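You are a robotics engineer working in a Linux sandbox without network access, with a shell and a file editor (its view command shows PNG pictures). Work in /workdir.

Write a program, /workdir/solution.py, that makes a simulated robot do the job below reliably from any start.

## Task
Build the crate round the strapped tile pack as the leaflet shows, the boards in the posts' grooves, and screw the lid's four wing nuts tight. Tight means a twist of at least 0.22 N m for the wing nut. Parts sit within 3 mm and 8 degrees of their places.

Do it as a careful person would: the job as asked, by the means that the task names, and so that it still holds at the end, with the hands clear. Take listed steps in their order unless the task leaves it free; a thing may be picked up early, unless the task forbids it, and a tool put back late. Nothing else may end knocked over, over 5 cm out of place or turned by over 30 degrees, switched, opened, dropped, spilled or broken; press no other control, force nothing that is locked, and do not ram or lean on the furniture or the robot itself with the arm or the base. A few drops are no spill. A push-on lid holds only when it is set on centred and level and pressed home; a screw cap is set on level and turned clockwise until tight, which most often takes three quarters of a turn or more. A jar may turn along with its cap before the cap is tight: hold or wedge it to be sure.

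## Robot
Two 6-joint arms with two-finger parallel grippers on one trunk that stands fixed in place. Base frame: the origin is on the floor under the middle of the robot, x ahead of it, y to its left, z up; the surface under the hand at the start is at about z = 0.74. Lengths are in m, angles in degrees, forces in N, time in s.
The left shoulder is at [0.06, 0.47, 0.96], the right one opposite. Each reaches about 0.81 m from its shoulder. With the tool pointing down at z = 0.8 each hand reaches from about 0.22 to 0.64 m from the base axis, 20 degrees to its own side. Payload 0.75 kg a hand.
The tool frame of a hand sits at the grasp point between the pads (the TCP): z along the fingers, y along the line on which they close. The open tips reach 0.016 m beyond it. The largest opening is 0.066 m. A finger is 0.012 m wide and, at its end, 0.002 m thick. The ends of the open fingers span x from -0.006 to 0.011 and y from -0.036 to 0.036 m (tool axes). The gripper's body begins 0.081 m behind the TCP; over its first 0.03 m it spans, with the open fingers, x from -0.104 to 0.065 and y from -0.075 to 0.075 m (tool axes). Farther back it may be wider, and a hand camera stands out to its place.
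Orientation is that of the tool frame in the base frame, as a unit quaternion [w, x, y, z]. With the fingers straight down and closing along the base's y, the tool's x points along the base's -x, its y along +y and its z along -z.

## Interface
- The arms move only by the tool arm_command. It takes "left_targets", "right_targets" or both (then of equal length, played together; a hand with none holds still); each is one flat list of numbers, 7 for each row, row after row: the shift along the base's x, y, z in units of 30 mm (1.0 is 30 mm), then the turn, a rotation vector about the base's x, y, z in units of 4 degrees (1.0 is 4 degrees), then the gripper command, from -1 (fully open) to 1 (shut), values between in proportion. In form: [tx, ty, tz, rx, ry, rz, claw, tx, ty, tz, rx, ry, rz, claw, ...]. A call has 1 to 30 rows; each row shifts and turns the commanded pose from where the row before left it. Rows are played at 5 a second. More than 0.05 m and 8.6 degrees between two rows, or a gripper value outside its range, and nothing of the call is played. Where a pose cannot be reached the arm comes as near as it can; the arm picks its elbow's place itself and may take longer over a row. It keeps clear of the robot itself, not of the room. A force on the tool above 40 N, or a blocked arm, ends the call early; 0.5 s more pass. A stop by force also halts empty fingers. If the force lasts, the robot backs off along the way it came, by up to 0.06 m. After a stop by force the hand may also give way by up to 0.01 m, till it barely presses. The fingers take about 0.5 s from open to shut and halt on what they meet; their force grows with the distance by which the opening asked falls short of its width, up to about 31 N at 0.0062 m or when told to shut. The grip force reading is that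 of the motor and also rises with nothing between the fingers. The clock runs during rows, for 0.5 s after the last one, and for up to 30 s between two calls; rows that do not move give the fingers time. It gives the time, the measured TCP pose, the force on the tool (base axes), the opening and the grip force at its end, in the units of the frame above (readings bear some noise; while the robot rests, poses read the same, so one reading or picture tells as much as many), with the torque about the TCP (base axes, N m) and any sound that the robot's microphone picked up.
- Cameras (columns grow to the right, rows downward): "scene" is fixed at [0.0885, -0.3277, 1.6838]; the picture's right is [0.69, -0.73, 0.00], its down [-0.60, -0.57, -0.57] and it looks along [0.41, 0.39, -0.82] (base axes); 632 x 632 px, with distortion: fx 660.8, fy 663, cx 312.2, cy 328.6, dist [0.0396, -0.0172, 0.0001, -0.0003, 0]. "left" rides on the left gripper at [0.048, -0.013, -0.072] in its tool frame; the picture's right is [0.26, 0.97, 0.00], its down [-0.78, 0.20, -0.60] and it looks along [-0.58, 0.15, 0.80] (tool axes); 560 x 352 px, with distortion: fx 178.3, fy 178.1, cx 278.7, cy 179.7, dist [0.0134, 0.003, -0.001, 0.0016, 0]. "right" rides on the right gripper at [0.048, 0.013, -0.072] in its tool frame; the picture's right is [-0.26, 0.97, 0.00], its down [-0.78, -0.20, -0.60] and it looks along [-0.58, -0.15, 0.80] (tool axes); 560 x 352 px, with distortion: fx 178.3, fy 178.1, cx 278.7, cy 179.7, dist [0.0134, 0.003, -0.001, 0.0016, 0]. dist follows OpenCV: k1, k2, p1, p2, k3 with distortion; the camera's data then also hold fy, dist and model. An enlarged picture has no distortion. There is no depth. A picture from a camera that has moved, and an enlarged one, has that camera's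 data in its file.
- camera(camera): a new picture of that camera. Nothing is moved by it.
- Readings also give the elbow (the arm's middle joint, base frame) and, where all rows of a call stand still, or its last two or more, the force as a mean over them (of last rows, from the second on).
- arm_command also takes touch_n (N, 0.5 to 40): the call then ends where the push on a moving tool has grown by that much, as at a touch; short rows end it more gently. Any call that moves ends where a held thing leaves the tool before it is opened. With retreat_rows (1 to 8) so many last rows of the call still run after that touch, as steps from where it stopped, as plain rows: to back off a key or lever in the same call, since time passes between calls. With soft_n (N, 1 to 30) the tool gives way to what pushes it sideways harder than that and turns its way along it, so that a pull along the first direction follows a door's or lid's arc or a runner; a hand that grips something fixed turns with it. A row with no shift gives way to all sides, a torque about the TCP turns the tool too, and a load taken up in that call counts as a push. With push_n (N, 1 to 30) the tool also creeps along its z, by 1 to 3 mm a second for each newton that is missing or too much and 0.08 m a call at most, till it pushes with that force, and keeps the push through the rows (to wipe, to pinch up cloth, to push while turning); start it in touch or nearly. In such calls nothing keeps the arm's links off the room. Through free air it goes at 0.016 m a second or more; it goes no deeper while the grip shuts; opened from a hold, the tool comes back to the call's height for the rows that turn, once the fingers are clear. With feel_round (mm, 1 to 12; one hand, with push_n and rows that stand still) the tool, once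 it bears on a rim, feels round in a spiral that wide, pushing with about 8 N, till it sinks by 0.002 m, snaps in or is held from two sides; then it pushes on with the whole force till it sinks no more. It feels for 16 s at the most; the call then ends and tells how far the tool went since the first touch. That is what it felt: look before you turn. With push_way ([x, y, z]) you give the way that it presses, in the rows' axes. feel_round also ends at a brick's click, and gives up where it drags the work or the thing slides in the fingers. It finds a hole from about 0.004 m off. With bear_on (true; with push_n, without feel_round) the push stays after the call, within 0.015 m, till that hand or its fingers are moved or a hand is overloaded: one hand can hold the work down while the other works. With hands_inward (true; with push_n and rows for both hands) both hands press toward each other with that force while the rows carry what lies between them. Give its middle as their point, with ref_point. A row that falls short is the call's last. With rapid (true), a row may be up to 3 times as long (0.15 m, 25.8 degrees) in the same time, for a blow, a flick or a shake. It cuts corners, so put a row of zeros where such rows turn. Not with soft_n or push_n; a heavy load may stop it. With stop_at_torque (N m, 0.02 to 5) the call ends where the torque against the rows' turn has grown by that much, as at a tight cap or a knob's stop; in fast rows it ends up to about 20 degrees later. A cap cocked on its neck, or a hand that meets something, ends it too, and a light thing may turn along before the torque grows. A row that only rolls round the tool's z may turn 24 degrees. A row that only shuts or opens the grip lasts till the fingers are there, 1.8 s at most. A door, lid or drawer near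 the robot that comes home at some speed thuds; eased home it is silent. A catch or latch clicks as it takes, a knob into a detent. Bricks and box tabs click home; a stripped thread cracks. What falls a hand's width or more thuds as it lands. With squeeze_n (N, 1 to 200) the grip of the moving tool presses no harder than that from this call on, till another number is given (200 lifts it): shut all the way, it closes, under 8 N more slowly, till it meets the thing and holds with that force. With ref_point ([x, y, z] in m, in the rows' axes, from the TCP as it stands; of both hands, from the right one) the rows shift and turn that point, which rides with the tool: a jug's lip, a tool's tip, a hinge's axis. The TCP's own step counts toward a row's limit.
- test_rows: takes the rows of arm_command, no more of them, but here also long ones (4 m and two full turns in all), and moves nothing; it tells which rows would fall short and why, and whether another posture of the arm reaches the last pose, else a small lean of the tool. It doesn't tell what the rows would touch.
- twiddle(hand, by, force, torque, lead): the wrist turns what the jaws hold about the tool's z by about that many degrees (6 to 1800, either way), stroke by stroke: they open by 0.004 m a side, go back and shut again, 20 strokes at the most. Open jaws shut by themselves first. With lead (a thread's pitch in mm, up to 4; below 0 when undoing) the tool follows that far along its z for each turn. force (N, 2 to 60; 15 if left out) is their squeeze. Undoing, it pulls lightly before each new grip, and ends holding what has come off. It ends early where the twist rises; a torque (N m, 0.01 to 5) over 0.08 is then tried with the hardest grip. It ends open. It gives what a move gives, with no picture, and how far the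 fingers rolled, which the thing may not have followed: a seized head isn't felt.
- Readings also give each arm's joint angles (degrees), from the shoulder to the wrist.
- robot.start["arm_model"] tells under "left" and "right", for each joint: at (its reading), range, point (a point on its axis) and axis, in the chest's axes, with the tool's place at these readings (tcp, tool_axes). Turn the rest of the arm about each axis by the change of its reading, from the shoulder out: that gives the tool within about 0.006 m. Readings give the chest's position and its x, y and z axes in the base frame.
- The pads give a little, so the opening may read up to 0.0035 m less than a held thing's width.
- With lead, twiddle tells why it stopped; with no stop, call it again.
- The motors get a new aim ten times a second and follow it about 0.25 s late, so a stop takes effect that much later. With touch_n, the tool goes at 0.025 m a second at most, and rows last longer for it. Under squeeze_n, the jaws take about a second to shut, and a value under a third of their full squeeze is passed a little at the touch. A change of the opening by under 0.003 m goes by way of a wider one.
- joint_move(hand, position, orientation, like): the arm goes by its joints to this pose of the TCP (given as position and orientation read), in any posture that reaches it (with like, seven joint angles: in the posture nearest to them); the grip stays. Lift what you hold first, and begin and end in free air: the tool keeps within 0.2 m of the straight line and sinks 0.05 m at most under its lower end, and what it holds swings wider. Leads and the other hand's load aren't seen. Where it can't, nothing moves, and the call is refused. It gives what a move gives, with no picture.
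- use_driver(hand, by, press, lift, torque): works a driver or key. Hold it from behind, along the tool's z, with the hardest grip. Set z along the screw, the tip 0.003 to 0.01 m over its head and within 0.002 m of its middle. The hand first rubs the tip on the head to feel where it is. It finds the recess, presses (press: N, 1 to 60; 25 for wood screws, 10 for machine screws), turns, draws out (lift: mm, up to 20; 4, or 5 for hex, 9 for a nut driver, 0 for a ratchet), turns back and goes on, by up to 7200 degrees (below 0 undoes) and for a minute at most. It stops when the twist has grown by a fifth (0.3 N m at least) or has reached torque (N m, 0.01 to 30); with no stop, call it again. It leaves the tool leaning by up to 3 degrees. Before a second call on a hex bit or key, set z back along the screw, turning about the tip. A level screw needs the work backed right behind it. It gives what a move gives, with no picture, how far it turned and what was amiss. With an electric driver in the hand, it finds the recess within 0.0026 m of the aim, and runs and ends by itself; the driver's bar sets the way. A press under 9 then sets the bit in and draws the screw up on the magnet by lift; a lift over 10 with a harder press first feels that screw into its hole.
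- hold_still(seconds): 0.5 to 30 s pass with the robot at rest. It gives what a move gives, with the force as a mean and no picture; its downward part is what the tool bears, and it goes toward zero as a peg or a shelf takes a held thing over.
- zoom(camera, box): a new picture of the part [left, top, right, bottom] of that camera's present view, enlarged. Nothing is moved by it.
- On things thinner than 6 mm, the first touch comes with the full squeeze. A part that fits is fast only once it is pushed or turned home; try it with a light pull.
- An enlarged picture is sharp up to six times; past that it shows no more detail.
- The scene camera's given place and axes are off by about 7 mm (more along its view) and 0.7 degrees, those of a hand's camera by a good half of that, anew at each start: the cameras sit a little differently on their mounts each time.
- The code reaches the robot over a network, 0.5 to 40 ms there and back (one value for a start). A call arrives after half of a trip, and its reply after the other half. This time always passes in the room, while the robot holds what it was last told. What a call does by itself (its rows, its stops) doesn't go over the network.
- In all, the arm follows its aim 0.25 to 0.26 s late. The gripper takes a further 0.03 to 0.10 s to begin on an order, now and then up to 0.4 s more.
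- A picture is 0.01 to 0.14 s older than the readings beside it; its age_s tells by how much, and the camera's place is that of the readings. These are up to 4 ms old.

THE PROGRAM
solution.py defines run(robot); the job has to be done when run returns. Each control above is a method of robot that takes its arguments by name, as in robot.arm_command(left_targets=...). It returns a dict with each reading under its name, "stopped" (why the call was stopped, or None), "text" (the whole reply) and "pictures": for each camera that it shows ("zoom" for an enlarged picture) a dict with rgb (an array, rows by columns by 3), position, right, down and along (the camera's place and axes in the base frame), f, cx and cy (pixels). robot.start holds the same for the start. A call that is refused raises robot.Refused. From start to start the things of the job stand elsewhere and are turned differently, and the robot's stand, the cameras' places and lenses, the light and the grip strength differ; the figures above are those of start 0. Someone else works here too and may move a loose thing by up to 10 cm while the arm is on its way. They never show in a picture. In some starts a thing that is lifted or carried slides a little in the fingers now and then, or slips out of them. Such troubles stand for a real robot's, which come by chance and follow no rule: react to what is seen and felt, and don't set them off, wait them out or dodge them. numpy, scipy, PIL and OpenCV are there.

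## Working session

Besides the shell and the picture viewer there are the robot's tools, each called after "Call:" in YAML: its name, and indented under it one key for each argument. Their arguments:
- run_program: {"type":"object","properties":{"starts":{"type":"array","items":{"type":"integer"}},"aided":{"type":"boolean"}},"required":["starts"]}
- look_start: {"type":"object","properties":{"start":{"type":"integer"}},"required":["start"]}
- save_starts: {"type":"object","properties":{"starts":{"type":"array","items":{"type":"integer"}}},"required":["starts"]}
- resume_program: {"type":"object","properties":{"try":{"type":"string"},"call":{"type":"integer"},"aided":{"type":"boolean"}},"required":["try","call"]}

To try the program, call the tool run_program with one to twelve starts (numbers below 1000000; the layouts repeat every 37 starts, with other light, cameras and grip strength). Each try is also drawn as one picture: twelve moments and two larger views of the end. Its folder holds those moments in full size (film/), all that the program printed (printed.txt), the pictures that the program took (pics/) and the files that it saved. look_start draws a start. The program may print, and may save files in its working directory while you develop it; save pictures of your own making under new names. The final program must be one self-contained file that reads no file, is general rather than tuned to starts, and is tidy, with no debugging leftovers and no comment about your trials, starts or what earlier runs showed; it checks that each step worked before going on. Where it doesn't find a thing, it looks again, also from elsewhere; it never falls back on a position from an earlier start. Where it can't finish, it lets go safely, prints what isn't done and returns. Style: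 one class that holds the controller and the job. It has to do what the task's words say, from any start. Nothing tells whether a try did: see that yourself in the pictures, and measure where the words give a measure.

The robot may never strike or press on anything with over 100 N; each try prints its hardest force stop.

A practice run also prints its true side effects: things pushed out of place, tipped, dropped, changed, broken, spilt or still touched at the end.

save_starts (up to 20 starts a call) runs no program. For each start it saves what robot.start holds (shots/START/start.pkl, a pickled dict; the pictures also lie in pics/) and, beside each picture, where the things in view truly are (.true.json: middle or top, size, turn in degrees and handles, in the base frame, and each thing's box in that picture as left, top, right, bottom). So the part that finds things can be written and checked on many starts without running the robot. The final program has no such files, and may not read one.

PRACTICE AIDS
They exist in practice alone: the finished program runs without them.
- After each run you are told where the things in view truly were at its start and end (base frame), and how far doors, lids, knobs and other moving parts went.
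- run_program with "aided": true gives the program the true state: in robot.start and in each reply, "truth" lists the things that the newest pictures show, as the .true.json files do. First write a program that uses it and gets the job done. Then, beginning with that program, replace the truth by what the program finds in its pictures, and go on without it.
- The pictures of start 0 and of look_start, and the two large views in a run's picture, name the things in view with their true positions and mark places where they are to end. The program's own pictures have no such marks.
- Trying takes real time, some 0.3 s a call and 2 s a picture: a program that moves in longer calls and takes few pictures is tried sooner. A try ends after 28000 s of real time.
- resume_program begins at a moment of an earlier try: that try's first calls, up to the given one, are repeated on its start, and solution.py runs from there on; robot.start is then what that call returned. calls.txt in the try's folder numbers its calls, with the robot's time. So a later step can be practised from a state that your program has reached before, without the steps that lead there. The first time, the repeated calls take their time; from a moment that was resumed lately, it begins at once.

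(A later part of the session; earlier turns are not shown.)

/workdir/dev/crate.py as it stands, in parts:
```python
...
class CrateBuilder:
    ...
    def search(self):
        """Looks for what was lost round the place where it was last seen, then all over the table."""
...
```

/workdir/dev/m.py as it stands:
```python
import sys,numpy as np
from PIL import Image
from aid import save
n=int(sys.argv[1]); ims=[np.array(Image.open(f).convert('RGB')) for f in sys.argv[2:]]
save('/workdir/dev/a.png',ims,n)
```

```bash
cd /workdir; for d in runs/042_start*; do awk -v d=${d##*_} '/PLAN/{k=$4" "$5; s=$0} /down/{dn=$0} / seated \[/{print d, k, $0, "|", dn}' $d/log.txt; done | sed 's/ [0-9]*s / /g' | grep -v "post\|pack" | cut -c1-150
```

```text
start1 short board 375 seated [ 0.8 -0.   0.4][-0.  0.  0.] 0.41 | 369 down [-1.1  0.5  0.9]
start1 short board 415 seated [-0.8  0.3 -0.7][0.1 0.5 0.1] 0.45 | 409 down [-0.3  1.2  0.7]
start1 long board 457 seated [-0.7  0.  -0.6][-0.3  0.1  0.1] 0.47 | 451 down [-0.7  0.4  0.7]
start1 long board 518 seated [-0.2 -0.6 -0.8][-0.4  0.   0.2] 0.47 | 512 down [-0.5 -0.5  0.8]
start1 short board 570 seated [-0.2 -0.2 -0.4][-0.5  0.3  0.1] 0.48 | 564 down [-0.2  0.2  1.6]
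start1 short board 611 seated [ 0.2 -0.4 -0.3][-0.2  0.5 -0. ] 0.50 | 605 down [1.6 0.5 3.7]
start1 long board 650 seated [-0.1 -1.9 -1. ][-2.6  0.1  0.4] 0.54 | 644 down [-0.2 -0.1  1.1]
start1 long board 725 seated [ 0.3  0.8 -0.5][ 1.  -0.  -0.1] 0.56 | 719 down [1.  0.  0.8]
start1 lid right 848 seated [0.9 1.7 1.5][ 0.6  0.  -0.2] 0.67 | 841 down [-0.3  0.7  2. ]
start11 short board 368 seated [ 0.4 -2.1  0.2][-2.5 -0.1 -0.2] 0.50 | 362 down [-0.6 -0.9  0.1]
start11 short board 408 seated [-0.1  1.5  0.1][1.3 0.1 0.7] 0.43 | 402 down [0.8 1.  2.3]
start11 long board 446 seated [ 0.2  0.1 -0.3][-0.   0.  -0.2] 0.49 | 440 down [ 0.3 -0.4  1.6]
start11 long board 498 seated [ 0.7  0.3 -0.6][ 0.1  0.1 -0. ] 0.45 | 492 down [ 0.8 -0.2  1.9]
start11 short board 539 seated [-0.5 -0.6 -0.6][-1.1 -0.2  0.4] 0.48 | 533 down [-0.6  0.2  0.7]
start11 short board 583 seated [-0.3  0.9 -0.2][1.2 1.1 1.1] 0.48 | 577 down [-0.8  0.9 -1.3]
start11 long board 619 seated [ 0.3  0.5 -1.9][-0.  -0.1  0.3] 0.41 | 613 down [ 0.2 -0.3  1.3]
start11 long board 686 seated [-0.8 -0.6  0.2][-0.2  0.6  0.2] 0.47 | 680 down [-0.8 -0.7  2. ]
start11 lid right 732 seated [-0.9 -0.1  0.7][ 0.4 -0.3 -0. ] 0.78 | 725 down [ 0.3 -0.2  0.8]
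start14 short board 385 seated [0.5 0.7 0.1][ 0.8 -0.1  0.4] 0.41 | 379 down [-1.1  0.3 -0.5]
start14 short board 426 seated [-0.1  0.5  0.1][ 0.3 -0.1  0.2] 0.33 | 420 down [-0.3  0.8 -0.7]
start14 long board 468 seated [-0.   0.2  0.5][ 0.1 -0.5 -0. ] 0.44 | 462 down [0.3 0.3 1.2]
start14 long board 522 seated [ 0.3  0.6 -0.5][-0.2 -0.   0.1] 0.44 | 516 down [ 0.1 -0.7  1.1]
start14 short board 566 seated [-0.5 -0.8 -0.5][-0.4  0.1 -0. ] 0.41 | 560 down [0.4 0.4 0.8]
start14 short board 629 seated [-0.3 -0.4 -0.5][-0.7 -0.1  0.2] 0.51 | 623 down [ 0.2 -0.4  0.6]
start14 long board 679 seated [ 0.5  0.7 -0.5][ 0.5 -0.3  0.1] 0.48 | 673 down [-0.3  0.3  1.1]
start14 long board 720 seated [ 0.5 -0.5 -0.5][-0.1 -0.2 -0.1] 0.46 | 714 down [-0.2 -0.9  0.9]
start14 lid right 759 seated [ 0.2 -0.5 -0.4][-0.1 -0.2  0.3] 0.69 | 752 down [0.4 0.8 1.7]
start26 short board 493 seated [-0.5 -0.7 -0. ][-0.   0.2  0.1] 0.41 | 487 down [-0.4  0.  -0.2]
start26 short board 529 seated [-0.1 -2.7 -0.1][-2.7 -0.1  0.4] 0.48 | 523 down [-0.8 -0.5  1. ]
start26 long board 569 seated [ 0.2  1.3 -0.5][ 1.  0. -0.] 0.42 | 563 down [-0.8 -1.8  1.1]
start26 long board 637 seated [-0.5  0.4  0.1][ 0.1  0.6 -0.1] 0.48 | 631 down [-1.  -0.6  2.3]
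start26 short board 689 seated [-0.7  1.3 -0.4][ 2.  -0.  -0.4] 0.47 | 683 down [-0.5  0.5  0.3]
start26 short board 773 seated [-0.4 -0.8 -1. ][-0.3  0.2  0.1] 0.45 | 767 down [0.1 0.9 1.4]
start26 long board 814 seated [-0.7  2.1  0.4][ 1.9 -0.8  0.3] 0.43 | 808 down [-0.5 -0.2  0.9]
start26 long board 860 seated [-1.4  0.5  0.4][ 0.  -0.1  0.2] 0.54 | 854 down [ 0.8 -0.3  0.7]
start26 lid right 946 seated [-1.8  0.2  2.3][ 0.4 -0.3 -0.1] 0.66 | 939 down [0.8 3.3 4. ]
start3 short board 423 seated [-0.   1.8  0.1][ 1.9  0.3 -0.1] 0.47 | 417 down [-0.   0.2  0.4]
start3 short board 461 seated [-0.2  1.2  0.2][ 0.1  0.7 -1.3] 0.44 | 455 down [-0.1  1.4  0.4]
start3 long board 502 seated [ 0.1 -2.9  0.6][-3.2  0.7  0.3] 0.46 | 496 down [ 0.6 -0.1  0.8]
start3 long board 545 seated [-1.7  0.3 -0.2][0.1 0.2 0.1] 0.49 | 539 down [-0.3 -0.4  1.2]
start3 short board 584 seated [ 0.2  2.5 -0.4][ 3.2  0.  -0. ] 0.50 | 578 down [-0.4  1.3  1.1]
start3 short board 625 seated [-0.2  1.4 -0.4][1.3 0.4 0.4] 0.56 | 619 down [-0.7  0.6  1.8]
start3 long board 731 seated [-0.  -0.  -0.6][-0.2 -0.2 -0.1] 0.45 | 725 down [-0.1  0.3  0.4]
start3 long board 775 seated [-0.3  0.3 -1.1][0.1 0.1 0.1] 0.41 | 769 down [ 0.1 -0.3  1.2]
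start3 lid right 826 seated [-0.7 -1.   1.5][ 0.3 -0.6  0.2] 0.70 | 819 down [-0.8  0.9  2.6]
start4 short board 443 seated [-0.4 -0.  -0. ][ 0.3 -0.2  0.6] 0.39 | 437 down [-0.1  0.  -0.1]
start4 short board 506 seated [-0.1 -2.3 -0.2][-2.2  0.1 -0.1] 0.53 | 500 down [-0.5 -0.5 -1.4]
start4 long board 546 seated [ 0.5  0.1 -0.2][-0.  -0.3 -0.1] 0.50 | 540 down [ 0.7 -0.9  1.3]
start4 long board 626 seated [ 0.1  1.  -0.8][0.8 0.4 0.3] 0.38 | 620 down [-0.1 -0.5  1.3]
start4 short board 750 seated [-0.2  0.7 -0. ][0.7 0.7 0.4] 0.40 | 744 down [-0.5  1.2  2. ]
start4 short board 815 seated [ 0.1 -0.3 -0.7][-0.6  0.1 -0.1] 0.48 | 809 down [-0.1  0.4  0.9]
start4 long board 864 seated [-0.3  0.1 -0.4][-0.1  0.2 -0.4] 0.46 | 858 down [-0.7  0.2  1.3]
start4 long board 927 seated [ 0.8 -0.5 -0.6][-0.8 -0.1  0.1] 0.41 | 921 down [-0.3 -0.   1.2]
start4 lid right 976 seated [ 2.2 -0.2  0.8][-0.  -0.6 -0. ] 0.72 | 969 down [0.  0.3 1.7]
start7 short board 445 seated [ 0.6 -0.7  0.3][-0.7 -0.4 -0.3] 0.46 | 439 down [-0.2  0.1  0.3]
start7 short board 504 seated [ 1.  -1.8 -0.1][-2.1 -0.2 -0.5] 0.47 | 498 down [-1.6  0.7 -1.8]
start7 long board 543 seated [-0.  -0.2  0. ][-0.3  0.1  0.1] 0.41 | 537 down [ 0.5 -0.2  1.4]
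start7 short board 672 seated [ 0.6 -1.4 -0.3][-1.4 -0.2 -0.2] 0.55 | 666 down [-0.1  0.3  0.5]
start9 short board 404 seated [-1.6 -0.   1.5][-0.1  0.  -1.2] 0.32 | 398 down [ 0.1 -0.3 -0.1]
start9 short board 444 seated [ 0.2 -0.  -0.5][ 0.1  0.1 -0. ] 0.40 | 438 down [-0.8  0.7 -0.3]
start9 long board 486 seated [ 0.4 -1.8 -1. ][-2.  -0.3  0.7] 0.50 | 480 down [-0.4 -0.4  0.5]
start9 long board 535 seated [1.1 2.6 0.7][ 2.5 -0.2 -0.1] 0.40 | 529 down [-0.1 -0.3  1.8]
start9 short board 573 seated [-0.7  0.1 -0.1][0.3 0.2 0.1] 0.39 | 567 down [0.1 0.5 1.1]
start9 short board 673 seated [ 0.1 -1.  -0.5][-1.2 -0.2  0.1] 0.47 | 667 down [ 0.1 -0.   0.9]
start9 long board 711 seated [-0.3 -3.4 -0.9][-3.6 -0.2  0.4] 0.43 | 705 down [-0.8 -0.3  0.6]
```

```bash
cd /workdir; awk '$1>=690' runs/042_start7/log.txt | cut -c1-260 | head -40; echo; awk '$1>=262' runs/042_start17/log.txt | cut -c1-200 | grep -v " over\|stock" | head -50
```

```text
692 870s refit short board [-0.1 -0.  -0.1][-0.1 -0.1 -0.1] 0.54/0.18/192
692 870s PLAN short board left tilt 20 [-75.   0.  80.] from [509.6  49.8] short 0 cost 3.9
695 878s refit short board [ 0.6 -0.1  1. ][-0.3  0.4  0.1] 0.48/0.37/229
697 881s   over [[ 0.1  0.4 -3.3]] [0.  0.2 0.1]
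698 882s   over [[ 0.5 -0.1  0.3]] [ 0.2 -0.1  0. ]
699 882s refit short board [-0.1 -0.3  0.2][-0.3  0.3  0. ] 0.44/0.37/268
700 884s grasp [-0.1  0.   0.2]
701 885s shut 6.9
704 888s grip left [-0.5 -0.1 -0.2][-0.2 -0.1  0. ] 0.47/0.00/161
708 900s grip left [-9.2 -0.   1.3][-0.1 15.1  0.1] 0.49/0.00/98
711 900s measure [1.2 1.3 0.3][0.1 0.3 0.3] 0.09/561 | [ 0.  -0.2 -0.3][-0.2 -0.   0.2] 0.49/488 | [-1.2 -2.8  1.1][ 0.6 -0.   4.9] 0.27/716 | [ 1.6 -2.3  1.4][-0.  -0.7  3.4] 0.10/667 cam [0. 0. 0.][0. 0. 0.]
711 900s TROUBLE the crate is not where it was ['<lambda>', 'fill_seat', 'enter', 'measure', 'lose']
716 912s grip left [-0.5  0.1  1. ][-0.   0.9  0.1] 0.52/0.00/95
718 916s   over [[18.6 -9.5  9.3] [18.5 -9.5  5.5]] [ 1.2  2.4 -0.1]
719 918s   over [[ 22.8 -13.2   9.7] [ 22.5 -13.2   4.6]] [ 1.6  3.3 -0. ]
720 919s   over [[ 25.2 -15.4  10.3] [ 24.7 -15.4   4.3]] [1.9 3.9 0.1]
721 921s   over [[ 25.8 -16.8  10.8] [ 25.7 -16.6   4.8]] [ 1.9  3.9 -0.2]
722 923s   over [[ 26.8 -18.6  11.2] [ 26.5 -18.5   4.5]] [ 2.   4.4 -0.1]
723 924s   over [[ 28.1 -19.9  13.1] [ 27.8 -19.8   6. ]] [ 2.   4.6 -0.1]
724 926s   over [[ 30.5 -21.5  16.1] [ 30.3 -21.2   8.2]] [ 2.3  5.1 -0.2]
725 928s   over [[ 33.4 -24.1  19.4] [ 33.1 -23.7  10.4]] [ 2.6  5.9 -0.3]
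726 930s   over [[ 35.5 -25.8  20.7] [ 35.1 -25.3  10.9]] [ 2.9  6.4 -0.3]
727 932s   over [[ 37.5 -26.8  23. ] [ 36.8 -26.5  12.5]] [ 3.2  6.9 -0.1]
730 935s stopped stopped in row 4 (left hand): the force on the tool passed its limit at 40 N (the readings are from after the stop); the commanded pose is now the measured one
731 935s refit short board [-0.3  2.3  0.5][-0.1  0.2  2.7] 0.33/0.01/234
733 937s TROUBLE it found no way there; nothing moved ['search', 'find_crate', 'look_down', 'travel', 'renew_aim', 'g', 'call', '_answer']
739 943s refit base [-21.4 -61.9   2.1][-0.1  0.3 26.5] 0.45/0.26/2965
739 943s PLAN short board left tilt 0 [-75.   0.  80.] from [520.2 125.3] short 0 cost 3.0
743 948s refit short board [-1.5  2.4  0.2][ 0.3 -0.  -3.8] 0.14/0.01/196
743 948s TROUBLE the short board is not where it was ['<lambda>', 'fill_seat', 'pick', 'grasp', 'refit', 'lose']
744 950s stopped stopped in row 11 (left hand): the force on the tool passed its limit at 40 N (the readings are from after the stop); the commanded pose is now the measured one
745 950s TROUBLE it found no way there; nothing moved ['search', 'take_stock', 'look_down', 'travel', 'renew_aim', 'g', 'call', '_answer']
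747 952s TROUBLE it found no way there; nothing moved ['search', 'take_stock', 'look_down', 'travel', 'renew_aim', 'g', 'call', '_answer']
749 953s TROUBLE it found no way there; nothing moved ['stand_clear', 'park', 'travel', 'renew_aim', 'g', 'call', '_answer']
750 953s TROUBLE it found no way there; nothing moved ['stand_clear', 'park', 'travel', 'renew_aim', 'g', 'call', '_answer']
751 953s TROUBLE it found no way there; nothing moved ['stand_clear', 'park', 'travel', 'renew_aim', 'g', 'call', '_answer']
752 953s TROUBLE it found no way there; nothing moved ['stand_clear', 'park', 'travel', 'renew_aim', 'g', 'call', '_answer']
753 953s TROUBLE it found no way there; nothing moved ['stand_clear', 'park', 'travel', 'renew_aim', 'g', 'call', '_answer']
753 953s seated 10 cpu 99

265 332s measure [ 0.5 -0.4  0.9][-0.2 -0.2  0.1] 0.63/588 | [0.4 0.4 0.6][0.1 0.1 0.3] 0.58/1484 cam [0. 0. 0.][0. 0. 0.]
265 332s seated [0.4 0.2 0.3][-0.   0.1  0.2] 0.58
265 332s PLAN post left tilt 30 [ 75. -55.  28.] from [335.9 339.8] short 0 cost 5.6
268 337s refit post [ 1.5 -0.1  0.3][ 0.3 -0.  -0.2] 0.70/0.61/314
271 340s refit post [-0.4  0.4 -0.3][ 0.3 -0.   0.1] 0.71/0.62/298
272 342s grasp [0.5 0.5 0.6]
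273 344s shut 29.2
275 346s grip left [0.6 3.8 4.4][ 1.9 -0.3 -0. ] 0.37/0.25/274
279 359s grip left [ 0.3 23.3  1. ][16.8  0.  -0. ] 0.35/0.01/239
282 359s measure [-0.3 -0.4  1.1][ 0.1 -0.1 -0.3] 0.57/1557 | [ 0.8 -1.2 -0. ][-0.1 -0.1 -0. ] 0.29/571 cam [0. 0. 0.][0. 0. 0.]
282 359s align [[ 1.7 22.7 17.1]]
291 373s grip left [-0.1 19.7 -8.5][11.5  0.1  0. ] 0.57/0.00/156
294 373s measure [1.  1.1 0.6][ 0.1 -0.1  0.4] 0.61/1217 | [-0.1 -0.1  0.3][-0.2  0.1 -0.1] 0.56/497 cam [0. 0. 0.][0. 0. 0.]
294 373s align [[-3.5 20.2 -2.8]]
295 375s down [4.9 1.9 2.9]
296 377s down [ 4.2 -1.   7. ]
297 380s down [ 4.2 -7.8 26.4]
298 382s stopped stopped in row 11 (left hand): the force on the tool passed its limit at 40 N (the readings are from after the stop); the commanded pose is now the measured one
298 382s down [  4.  -16.4  49.2]
299 388s down [  5.  -16.6  48.8]
305 392s measure [ 1.5 -1.4  0.9][-0.1 -0.1  0.6] 0.58/1521 | [-0.9  0.2  2.1][0.2 0.3 0.1] 0.14/644 cam [0. 0. 0.][0. 0. 0.]
305 392s seated [0.  2.1 1.7][ 0.2  0.  -0.5] 0.14
305 392s RELAY post left tilt 0 [521.6 305.3] [244. -50.] cost 3.9
309 402s refit post [-0.1  0.6  0.8][-0.2  0.1  0.5] 0.73/0.68/444
312 405s refit post [-0.5 -0.4 -0.3][-0.1  0.  -0.3] 0.67/0.64/324
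313 407s grasp [ 0.3  0.2 -0.4]
314 408s shut 28.8
316 410s grip left [0.1 0.1 0.1][-0. -0. -0.] 0.65/0.61/289
319 421s grip left [-16.3  -0.3   2.3][ 0.1 10.1 -0. ] 0.20/0.11/262
324 430s stopped stopped in row 5 (left hand): the force on the tool passed its limit at 40 N (the readings are from after the stop); the commanded pose is now the measured one
324 430s TROUBLE the left arm met something ['<lambda>', 'fill_seat', 'relay', 'set_down', 'come_over']
330 445s grip left [-3.   0.6  0. ][0.2 1.9 0. ] 0.25/0.00/292
337 454s refit post [-2.2 -3.4  0.6][-0.  -0.  -2.1] 0.70/0.64/351
337 454s RELAY post left tilt 0 [344.  398.5] [244. -50.] cost 3.9
340 457s refit post [-0.1 -0.2 -0.4][-0.1  0.   0.3] 0.69/0.65/327
343 461s refit post [-0.   0.1 -0. ][-0.1 -0.   0. ] 0.68/0.62/322
344 463s grasp [0.4 0.5 0.3]
345 464s shut 29.3
347 466s grip left [ 0.1 -0.2  0.9][-0.2 -0.1 -0. ] 0.70/0.56/289
350 478s grip left [-8.2 -0.4  0.9][0.3 4.8 0. ] 0.23/0.15/307
354 485s stopped stopped in row 6 (left hand): the force on the tool passed its limit at 40 N (the readings are from after the stop); the commanded pose is now the measured one
354 485s TROUBLE the left arm met something ['<lambda>', 'fill_seat', 'relay', 'set_down', 'come_over']
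360 500s grip left [-2.5  0.2  0.1][0.  1.7 0. ] 0.21/0.00/292
367 509s refit post [ 0.7 -2.9  0.1][ 1.3 -1.5  6.4] 0.34/0.04/444
367 509s TROUBLE the post is not where it was ['empty_hands', 'set_down', 'refit', 'lose']
372 515s RELAY post left tilt 0 [343.2 399.7] [244. -50.] cost 3.9
374 519s refit post [ 0.  -0.4  0.1][-0.1 -0.  -0.1] 0.70/0.66/326
376 521s refit post [-0.   0.   0.4][-0.1 -0.   0. ] 0.70/0.65/325
377 523s grasp [ 0.2  1.3 -0.6]
378 524s shut 29.1
```

```bash
cd /workdir; cat dev/t_st.py; sed -n 1,200p dev/aid.py | head -80; cat dev/lay.py
```

```text
import sys,glob; from devc import *
from lay import layout
import lay
class Fake:
    Refused=ValueError
    def __init__(s): s.start=pickle.load(open('/workdir/shots/0/start.pkl','rb'))
def make(s):
    c=Dev(Counting(Fake()))
    for t in layout(s):
        k=NAMES.get(t['name'])
        if k=='base': c.base.T=levelled(tpose(t))
        elif k:
            c.loose.append(Record(kind=k,shape=KINDS[k].shape,T=levelled(tpose(t),KINDS[k].foot)))
            if KINDS[k].foot: c.fixtures.append(Record(shape=RACK,T=levelled(tpose(t))))
    c.front=min(apply(t.T,t.shape.corners)[:,0].min() for t in [c.base,*c.loose])-0.025
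    if s==36: c.front=0.33
    return c
def mapim(c,paths=(),S=380):
    im=np.full((300,500,3),255,np.uint8); P=lambda p:(int(280-p[1]*S),int(330-p[0]*S))
    for h in SHOULDER: cv2.circle(im,P(SHOULDER[h]),int(0.562*S),(180,180,255),1)
    def box(t,col,w=1): cv2.polylines(im,[np.array([P(p) for p in apply(t.T,t.shape.corners)[[0,2,6,4]]])],True,col,w)
    for t in c.things(): box(t,(0,0,0))
    for T in paths: box(Record(shape=BASE,T=T),(255,150,0))
    if len(paths): box(Record(shape=BASE,T=paths[-1]),(255,0,0),2)
    cv2.line(im,P((c.front,1)),P((c.front,-1)),(0,200,0)); cv2.rectangle(im,(0,0),(499,299),(0,0,0))
    return im
if __name__=='__main__':
    ims=[]
    for s in map(int,sys.argv[1:]):
        c=make(s); t=time.time(); ways=c.ways_to_station(); t1=time.time()-t
        for k,way in enumerate(ways[::10]):
            pins=len(way.path)>1 and c.pinches_for(way.path)
            if pins is not None: break
        if not ways: print(s,'NONE'); ims.append(mapim(c)); continue
        print(s,len(ways),k,'%.1fs %.1fs'%(t1,time.time()-t-t1),*[f1([*T[:2,3]/MM,yaw_of(T)/DEG]) for T in (way.path[0],way.path[-1])],'cost %.1f'%way.cost,len(way.hits),pins and ['%.1f'%p.cost for p in pins])
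        ims.append(label(mapim(c,way.path[::4]+way.path[-1:]),str(s)))
    save('a.png',ims,4)
import pickle,time,numpy as np,cv2
from crate import *
from PIL import Image
np.set_printoptions(precision=2,suppress=True,linewidth=200)
def tpose(t): return pose([*t['centre'][:2],t['foot_top_z'][0]],turn_z(t['yaw']*DEG))
def draw(view,shape,T,img=None,col=(0,255,0),others=(),scale=1):
    im=cv2.resize(view.rgb,None,fx=scale,fy=scale,interpolation=cv2.INTER_CUBIC) if img is None else img
    for u in seen_edges(view,shape,T,others).uv: cv2.circle(im,tuple(np.round((u+.5)*scale-.5).astype(int).tolist()),0 if scale<2 else 1,col,-1)
    return im
def save(name,ims,n):
    h=max(i.shape[0] for i in ims); w=max(i.shape[1] for i in ims)
    o=np.zeros((h*((len(ims)+n-1)//n),w*n,3),np.uint8)
    for k,i in enumerate(ims): o[h*(k//n):h*(k//n)+i.shape[0],w*(k%n):w*(k%n)+i.shape[1]]=i
    Image.fromarray(o).save(name)
def label(im,t):
    cv2.putText(im,t,(4,16),0,0.5,(0,0,0),3); cv2.putText(im,t,(4,16),0,0.5,(255,255,0),1); return im
def slim(v): return Record(**{k:x for k,x in vars(v).items() if k not in('lab','gx','gy')})
def fat(s):
    v=make_view(dict(rgb=s.rgb,f=s.focal,cx=s.middle[0],cy=s.middle[1]),s.camera); vars(v).update(vars(s)); return v
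def rect(view,T,u0,u1,v0,v1,s=4,grid=10,ax=(0,1),at=0):
    """plane of frame T spanned by axes ax, third coordinate = at (mm)"""
    U,V=np.meshgrid(np.arange(u0,u1,1/s),np.arange(v1,v0,-1/s)); P=np.full(U.shape+(3,),float(at)); P[...,ax[0]]=U; P[...,ax[1]]=V
    uv=pixels(view,apply(inverse(view.camera)@T,P*MM)).astype(np.float32)
    im=cv2.remap(view.rgb,uv,None,cv2.INTER_CUBIC)
    if grid:
        for u in range(int(np.ceil(u0/grid))*grid,int(u1),grid):
            for v in range(int(np.ceil(v0/grid))*grid,int(v1),grid):
                cv2.circle(im,(int((u-u0)*s),int((v1-v)*s)),2 if u==0 or v==0 else 1,(0,255,0) if u%50 and v%50 else (0,255,255),-1)
            if u%(2*grid)==0: cv2.putText(im,str(u),(int((u-u0)*s)-8,12),0,0.35,(255,255,0))
        for v in range(int(np.ceil(v0/grid))*grid,int(v1),grid):
            if v%(2*grid)==0: cv2.putText(im,str(v),(0,int((v1-v)*s)+4),0,0.35,(255,255,0))
    return im
SHAPES={k:v.shape for k,v in KINDS.items()}; SHAPES['rack']=RACK
import json,glob,numpy as np,cv2,pickle
from kin import *
def layout(s):
    th=[]
    for f in sorted(glob.glob(f'/workdir/shots/{s}/pics/*.true.json')):
        for t in json.load(open(f))['things']:
            if not any(u['name']==t['name'] and np.hypot(*(np.array(u['centre'])-t['centre'])[:2])<0.004 for u in th): th.append(t)
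    return th
if __name__=='__main__':
    from vis import save
    ims=[]
    S=380
    for s in range(37):
        im=np.full((300,500,3),255,np.uint8)
        P=lambda p:(int(260-p[1]*S+20),int(330-p[0]*S))
        for h in SH:
            cv2.circle(im,P(SH[h]),int(0.575*S),(180,180,255),1); cv2.circle(im,P(SH[h]),int(0.53*S),(220,220,255),1)
        for t in layout(s):
            c=np.array(t['centre']); R=rz(D(t['yaw'])); a,b=t['size'][:2]
            pts=np.array([P(c+R@[i*a/2,j*b/2,0]) for i,j in[(1,1),(1,-1),(-1,-1),(-1,1)]])
            col={'crate base':(200,120,0),'strapped tile pack':(0,150,0),'grooved post':(150,0,0),'crate lid':(200,0,200)}.get(t['name'],(0,0,0))
            cv2.polylines(im,[pts],True,col,1)
            if t['name']=='crate base':
                for i in(-1,1):
                    for j in(-1,1): cv2.circle(im,P(c+R@[i*.075,j*.055,0]),2,col,-1)
        cv2.putText(im,str(s),(5,20),0,0.7,(0,0,0),2); cv2.rectangle(im,(0,0),(499,299),(0,0,0))
        ims.append(im)
    save('lay0.png',ims[:20],4); save('lay1.png',ims[20:],4)
```

```bash
cd /workdir; awk '$1>=640 && $1<=692' runs/042_start7/log.txt | cut -c1-200 | grep -v " over" | head -30; ls runs/042_start7/dbg | awk -F_ '$1>=660 && $1<=745' | tr '\n' ' '; cd dev; python3 m.py 3 ../runs/042_start17/dbg/{0275,0279,0291,0316,0319,0330,0347,0350,0360}_grip.jpg
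```

```text
641 805s refit short board [ 0.2 -0.1 -0.3][-0. -0. -0.] 0.60/0.01/210
642 806s grasp [0.1 0.  0.7]
643 807s shut 6.9
646 810s grip right [0.  0.1 1. ][ 0.1  0.1 -0. ] 0.54/0.00/87
649 817s grip right [0.4 0.1 0.1][-0.  -0.4 -0.1] 0.42/0.00/86
652 817s measure [ 0.2 -0.2  0.4][-0.   0.   0.1] 0.55/761 | [-0.5  0.1  0.3][-0.1  0.6 -0.1] 0.49/300 | [ 0.6 -0.8  0.3][-0.3 -0.2  0.9] 0.67/489 | [-0.7 -0.1  0.3][ 0.2 -0.   0.4] 0.48/514 cam [0. 0
652 817s align [[-0.3  0.1 28.5] [-0.3  1.2 28.5]]
656 823s grip right [ 0.6  0.1 -0.3][-0.  -0.8 -0.1] 0.44/0.00/86
659 823s measure [-0.1 -0.3  0.6][-0.1 -0.  -0. ] 0.57/773 | [-0.6  0.1  0.1][-0.1  0.7 -0. ] 0.48/480 | [0.4 0.  0.5][ 0.  -0.3  0.9] 0.66/487 | [-0.5  0.   0.5][ 0.2 -0.1  0.3] 0.44/506 cam [0. 0. 0
659 823s align [[-0.1 -0.3  4.2] [-0.1 -0.2  4.2]]
661 825s grip right [ 0.7  0.  -0.1][-0.  -0.8 -0.1] 0.38/0.00/86
664 825s measure [0.3 0.6 0.4][0.1 0.  0. ] 0.55/770 | [-0.8  0.1 -0.6][-0.   0.9 -0. ] 0.47/498 | [ 0.9 -0.6  0.2][-0.1 -0.1  0.8] 0.61/446 | [-0.7 -0.8  0.5][ 0.1 -0.3  1. ] 0.38/444 cam [0. 0. 0.][
664 825s align [[-0.6 -0.3 -5.1] [-0.6  0.1 -5.2]]
665 828s down [-0.1  0.2  0.8]
666 830s down [-0.1  0.3  0.5]
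672 833s measure [-0.5 -0.2  0.2][-0.   0.1 -0. ] 0.59/812 | [ 0.2 -1.  -0.6][-1.3 -0.1  0.1] 0.55/592 | [ 0.5 -0.5  0.1][-0.4 -0.2  0.7] 0.67/603 | [-0.3 -0.2  0.3][-0.1  0.   1.1] 0.45/577 cam [0. 0
672 833s seated [ 0.6 -1.4 -0.3][-1.4 -0.2 -0.2] 0.55
672 833s RELAY short board right tilt 50 [ 311.1 -123. ] [509.  50.] cost 12.3
674 840s refit short board [-0.9  1.   0.4][-0.1 -0.  -0.1] 0.54/0.00/160
678 844s refit short board [-0.2 -0.2  0. ][-0.1 -0.   0. ] 0.43/0.10/186
679 846s grasp [ 0.1 -0.7  0.3]
680 847s shut 7.3
683 850s grip right [0.3 0.3 0.4][ 0.2 -0.5 -0. ] 0.50/0.01/117
686 862s grip right [ 0.2  0.2 -4.1][ 0.1 -0.1 -0.1] 0.61/0.01/128
692 870s refit short board [-0.1 -0.  -0.1][-0.1 -0.1 -0.1] 0.54/0.18/192
692 870s PLAN short board left tilt 20 [-75.   0.  80.] from [509.6  49.8] short 0 cost 3.9
0661_grip.jpg 0664_measure.jpg 0672_measure.jpg 0674_refit.jpg 0678_refit.jpg 0683_grip.jpg 0686_grip.jpg 0692_refit.jpg 0695_refit.jpg 0699_refit.jpg 0704_grip.jpg 0708_grip.jpg 0711_measure.jpg 0716_grip.jpg 0731_refit.jpg 0739_refit.jpg 0743_refit.jpg 
```

View /workdir/dev/a.png

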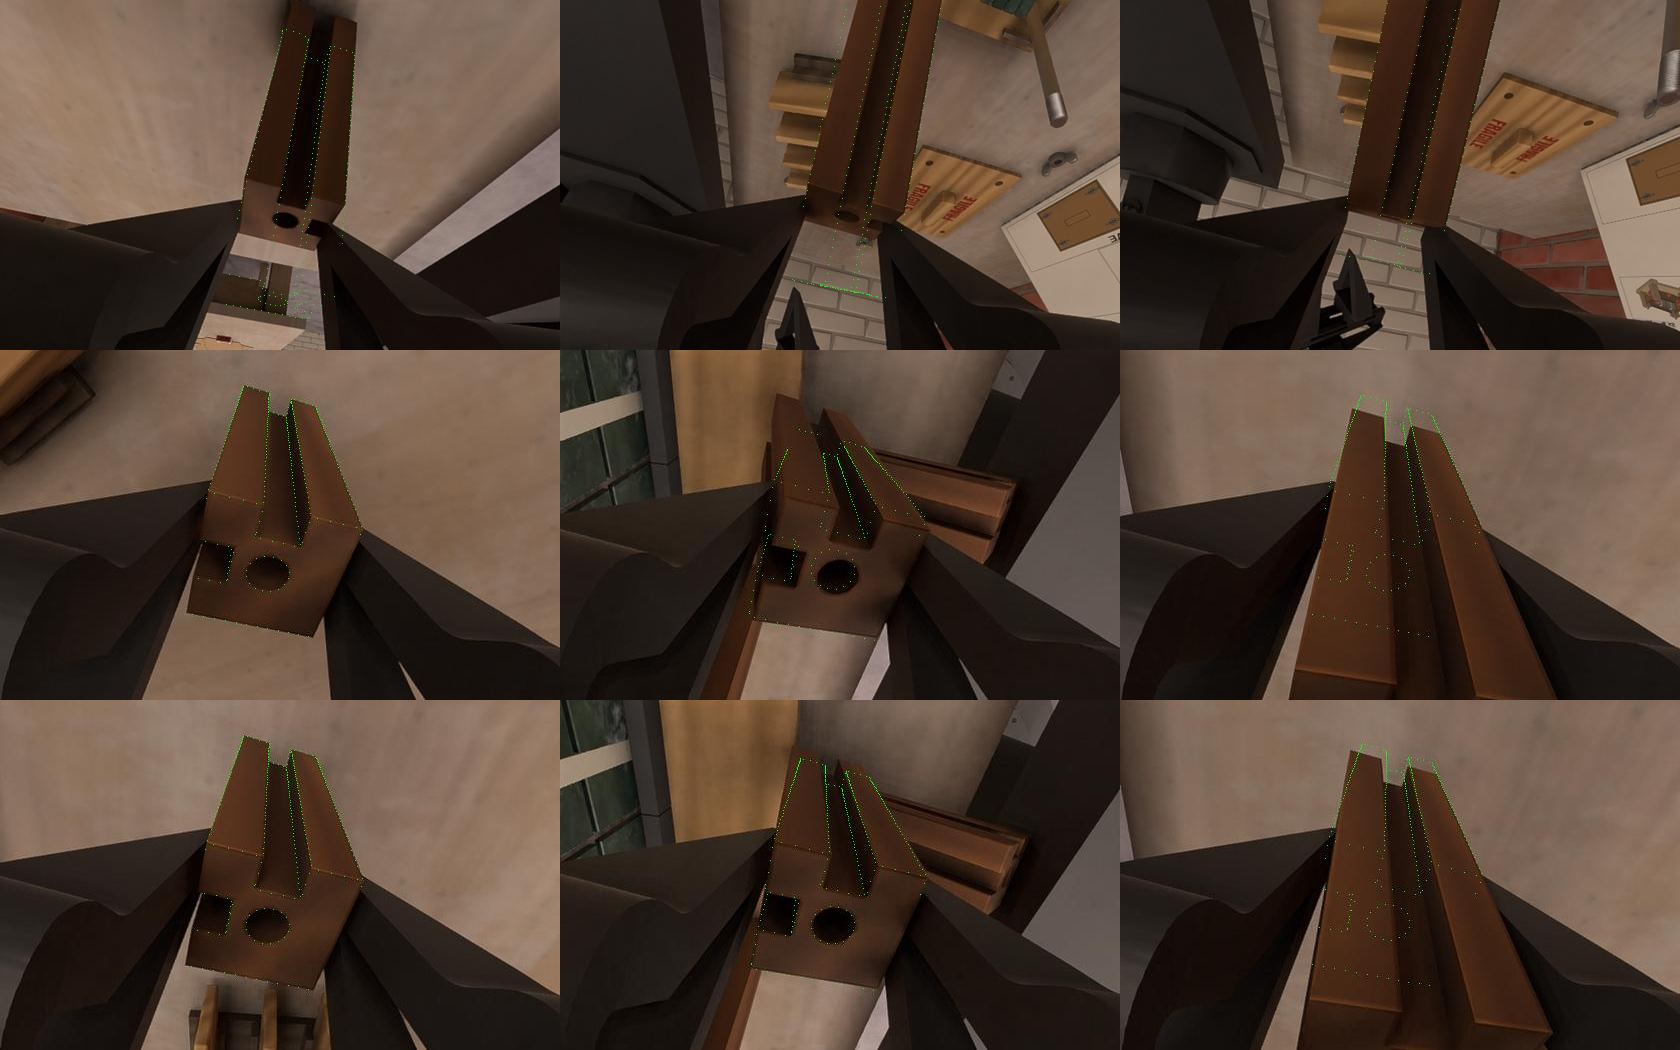

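```bash
cd /workdir; python3 - <<'E'
import glob,re,numpy as np
for d in sorted(glob.glob('runs/042_start*')):
    k='';prev=''
    for l in open(d+'/log.txt'):
        if 'PLAN' in l or 'RELAY' in l: k=' '.join(l.split()[2:8]); n=0
        m=re.search(r'grip \w+ \[(.*?)\]\[(.*?)\] ([\d.]+)',l)
        if m:
            n+=1
            a=np.array(m[1].split(),float); b=np.array(m[2].split(),float)
            if np.linalg.norm(a)>3 or np.linalg.norm(b)>3 or float(m[3])<0.32: print(d[-7:],k,'#%d'%n,l.strip())
E
cd dev; python3 m.py 2 ../runs/042_start7/dbg/{0711_measure,0708_grip,0739_refit,0692_refit}.jpg
```

```text
_start1 PLAN short board left tilt 0 #2 342 426s grip left [-0.4  0.1 -0.3][ 0.   0.9 -0. ] 0.27/0.00/99
_start1 PLAN short board left tilt 0 #3 351 435s grip left [-0.2  0.  -0.2][ 0.  -0.7 -0. ] 0.28/0.00/95
_start1 PLAN short board left tilt 0 #4 359 443s grip left [ 0.4  0.  -0.2][ 0.  -0.5 -0. ] 0.28/0.00/93
_start1 PLAN long board left tilt 0 #2 429 536s grip left [-0.1 -0.4  3.1][-0.2  0.1  0.1] 0.45/0.00/104
_start1 PLAN long board left tilt 0 #1 467 578s grip left [-0.6 -0.5  5.2][-0.3  1.4  0.1] 0.53/0.00/104
_start1 PLAN short board right tilt 60 #1 581 708s grip right [ 3.7 -0.2  1. ][-0.1  1.1 -0.1] 0.53/0.04/124
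_start1 PLAN long board left tilt 0 #1 622 756s grip left [-0.4 -0.4  5.4][-0.3  0.9  0.1] 0.58/0.00/100
_start1 PLAN long board left tilt 0 #5 690 833s grip left [-1.3 -0.1  3.1][-0.2  2.9 -0. ] 0.45/0.00/100
_start1 PLAN lid right tilt 50 [ #5 762 916s grip right [-2.2  0.   0.3][0.1 5.3 0. ] 0.65/0.16/194
_start1 PLAN lid right tilt 50 [ #15 830 968s grip right [-1.4  0.2  0.2][0.4 3.  0. ] 0.71/0.06/180
_start1 PLAN nut right tilt 0 [-75. #3 1284 1474s grip right [ 0.1 -1.2  0.6][-6.  0.  0.] 0.53/0.47/115
start11 PLAN post left tilt 40 [75. #1 299 374s grip left [-1.  -1.   4.7][-1.8  0.4 -0.2] 0.53/0.18/286
start11 PLAN long board left tilt 0 #6 656 804s grip left [-1.3  0.2  0.9][0.1 3.1 0.1] 0.38/0.00/97
start14 PLAN short board left tilt 0 #1 599 791s grip left [-1.   0.2  4.2][ 0.2  0.4 -0. ] 0.42/0.00/100
start17 PLAN post left tilt 0 [-75. #2 198 259s grip left [-0.   2.1 -2.8][ 1.5 -0.1  0.2] 0.67/0.56/285
start17 PLAN post left tilt 30 [ #1 275 346s grip left [0.6 3.8 4.4][ 1.9 -0.3 -0. ] 0.37/0.25/274
start17 PLAN post left tilt 30 [ #2 279 359s grip left [ 0.3 23.3  1. ][16.8  0.  -0. ] 0.35/0.01/239
start17 PLAN post left tilt 30 [ #3 291 373s grip left [-0.1 19.7 -8.5][11.5  0.1  0. ] 0.57/0.00/156
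start17 RELAY post left tilt 0 [521.6 #2 319 421s grip left [-16.3  -0.3   2.3][ 0.1 10.1 -0. ] 0.20/0.11/262
start17 RELAY post left tilt 0 [521.6 #3 330 445s grip left [-3.   0.6  0. ][0.2 1.9 0. ] 0.25/0.00/292
start17 RELAY post left tilt 0 [344. #2 350 478s grip left [-8.2 -0.4  0.9][0.3 4.8 0. ] 0.23/0.15/307
start17 RELAY post left tilt 0 [344. #3 360 500s grip left [-2.5  0.2  0.1][0.  1.7 0. ] 0.21/0.00/292
start17 RELAY post left tilt 0 [343.2 #2 383 537s grip left [-6.9  0.   0.4][0.4 4.  0.1] 0.29/0.22/308
start26 PLAN post left tilt 0 [ #1 322 377s grip left [  0.4   1.7 -12.4][ 0.8 -0.2  0.1] 0.64/0.59/318
start26 PLAN long board left tilt 0 #2 544 657s grip left [ 0.4 -0.3  3. ][-0.1  0.4  0.1] 0.51/0.00/120
start26 PLAN long board left tilt -10 #4 599 723s grip left [ 2.2 -0.1  3.2][-0.1 -2.1  0.1] 0.52/0.00/128
start26 PLAN long board left tilt -10 #5 604 730s grip left [ 3.3 -0.1  2.9][-0.1 -3.3  0.1] 0.54/0.00/132
_start3 PLAN long board left tilt 0 #4 653 848s grip left [-2.7  0.1 -0.4][0.1 3.5 0. ] 0.51/0.00/128
_start3 PLAN long board left tilt 0 #9 680 873s grip left [-2.2 -0.  -0.1][0.1 3.2 0. ] 0.53/0.00/138
_start3 PLAN long board left tilt 0 #13 703 892s grip left [-2.1 -0.1 -0.2][0.1 3.5 0.1] 0.53/0.00/143
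_start3 PLAN lid right tilt 10 [ #1 787 979s grip right [-0.8 -0.2  3.4][-0.   0.2  0.1] 0.62/0.33/134
_start4 RELAY short board right tilt 0 #1 453 572s grip right [ 0.2 -0.2  3.1][-0.2  0.3  0.1] 0.42/0.00/139
_start4 PLAN short board left tilt 10 #1 785 1040s grip left [1.5 0.2 4.1][ 0.1 -0.9 -0. ] 0.41/0.00/117
_start4 PLAN long board left tilt 0 #1 881 1162s grip left [1.2 0.3 6.2][ 0.2 -2.9  0. ] 0.49/0.00/104
_start7 PLAN post left tilt 0 [-75. #2 262 339s grip left [-0.2  0.4 -4.3][0.4 0.  0.1] 0.69/0.56/285
_start7 PLAN long board left tilt 0 #5 583 736s grip left [10.6 -0.1  1.4][ -0.  -15.3   0.1] 0.41/0.00/112
_start7 PLAN long board left tilt 0 #6 595 750s grip left [10.2 -0.1  1. ][ -0.  -15.9   0.1] 0.47/0.00/136
_start7 PLAN long board left tilt 0 #7 607 765s grip left [ 8.3  0.5 -8.6][ -0.1 -14.5   0.1] 0.46/0.00/153
_start7 RELAY short board right tilt 50 #2 686 862s grip right [ 0.2  0.2 -4.1][ 0.1 -0.1 -0.1] 0.61/0.01/128
_start7 PLAN short board left tilt 20 #2 708 900s grip left [-9.2 -0.   1.3][-0.1 15.1  0.1] 0.49/0.00/98
```

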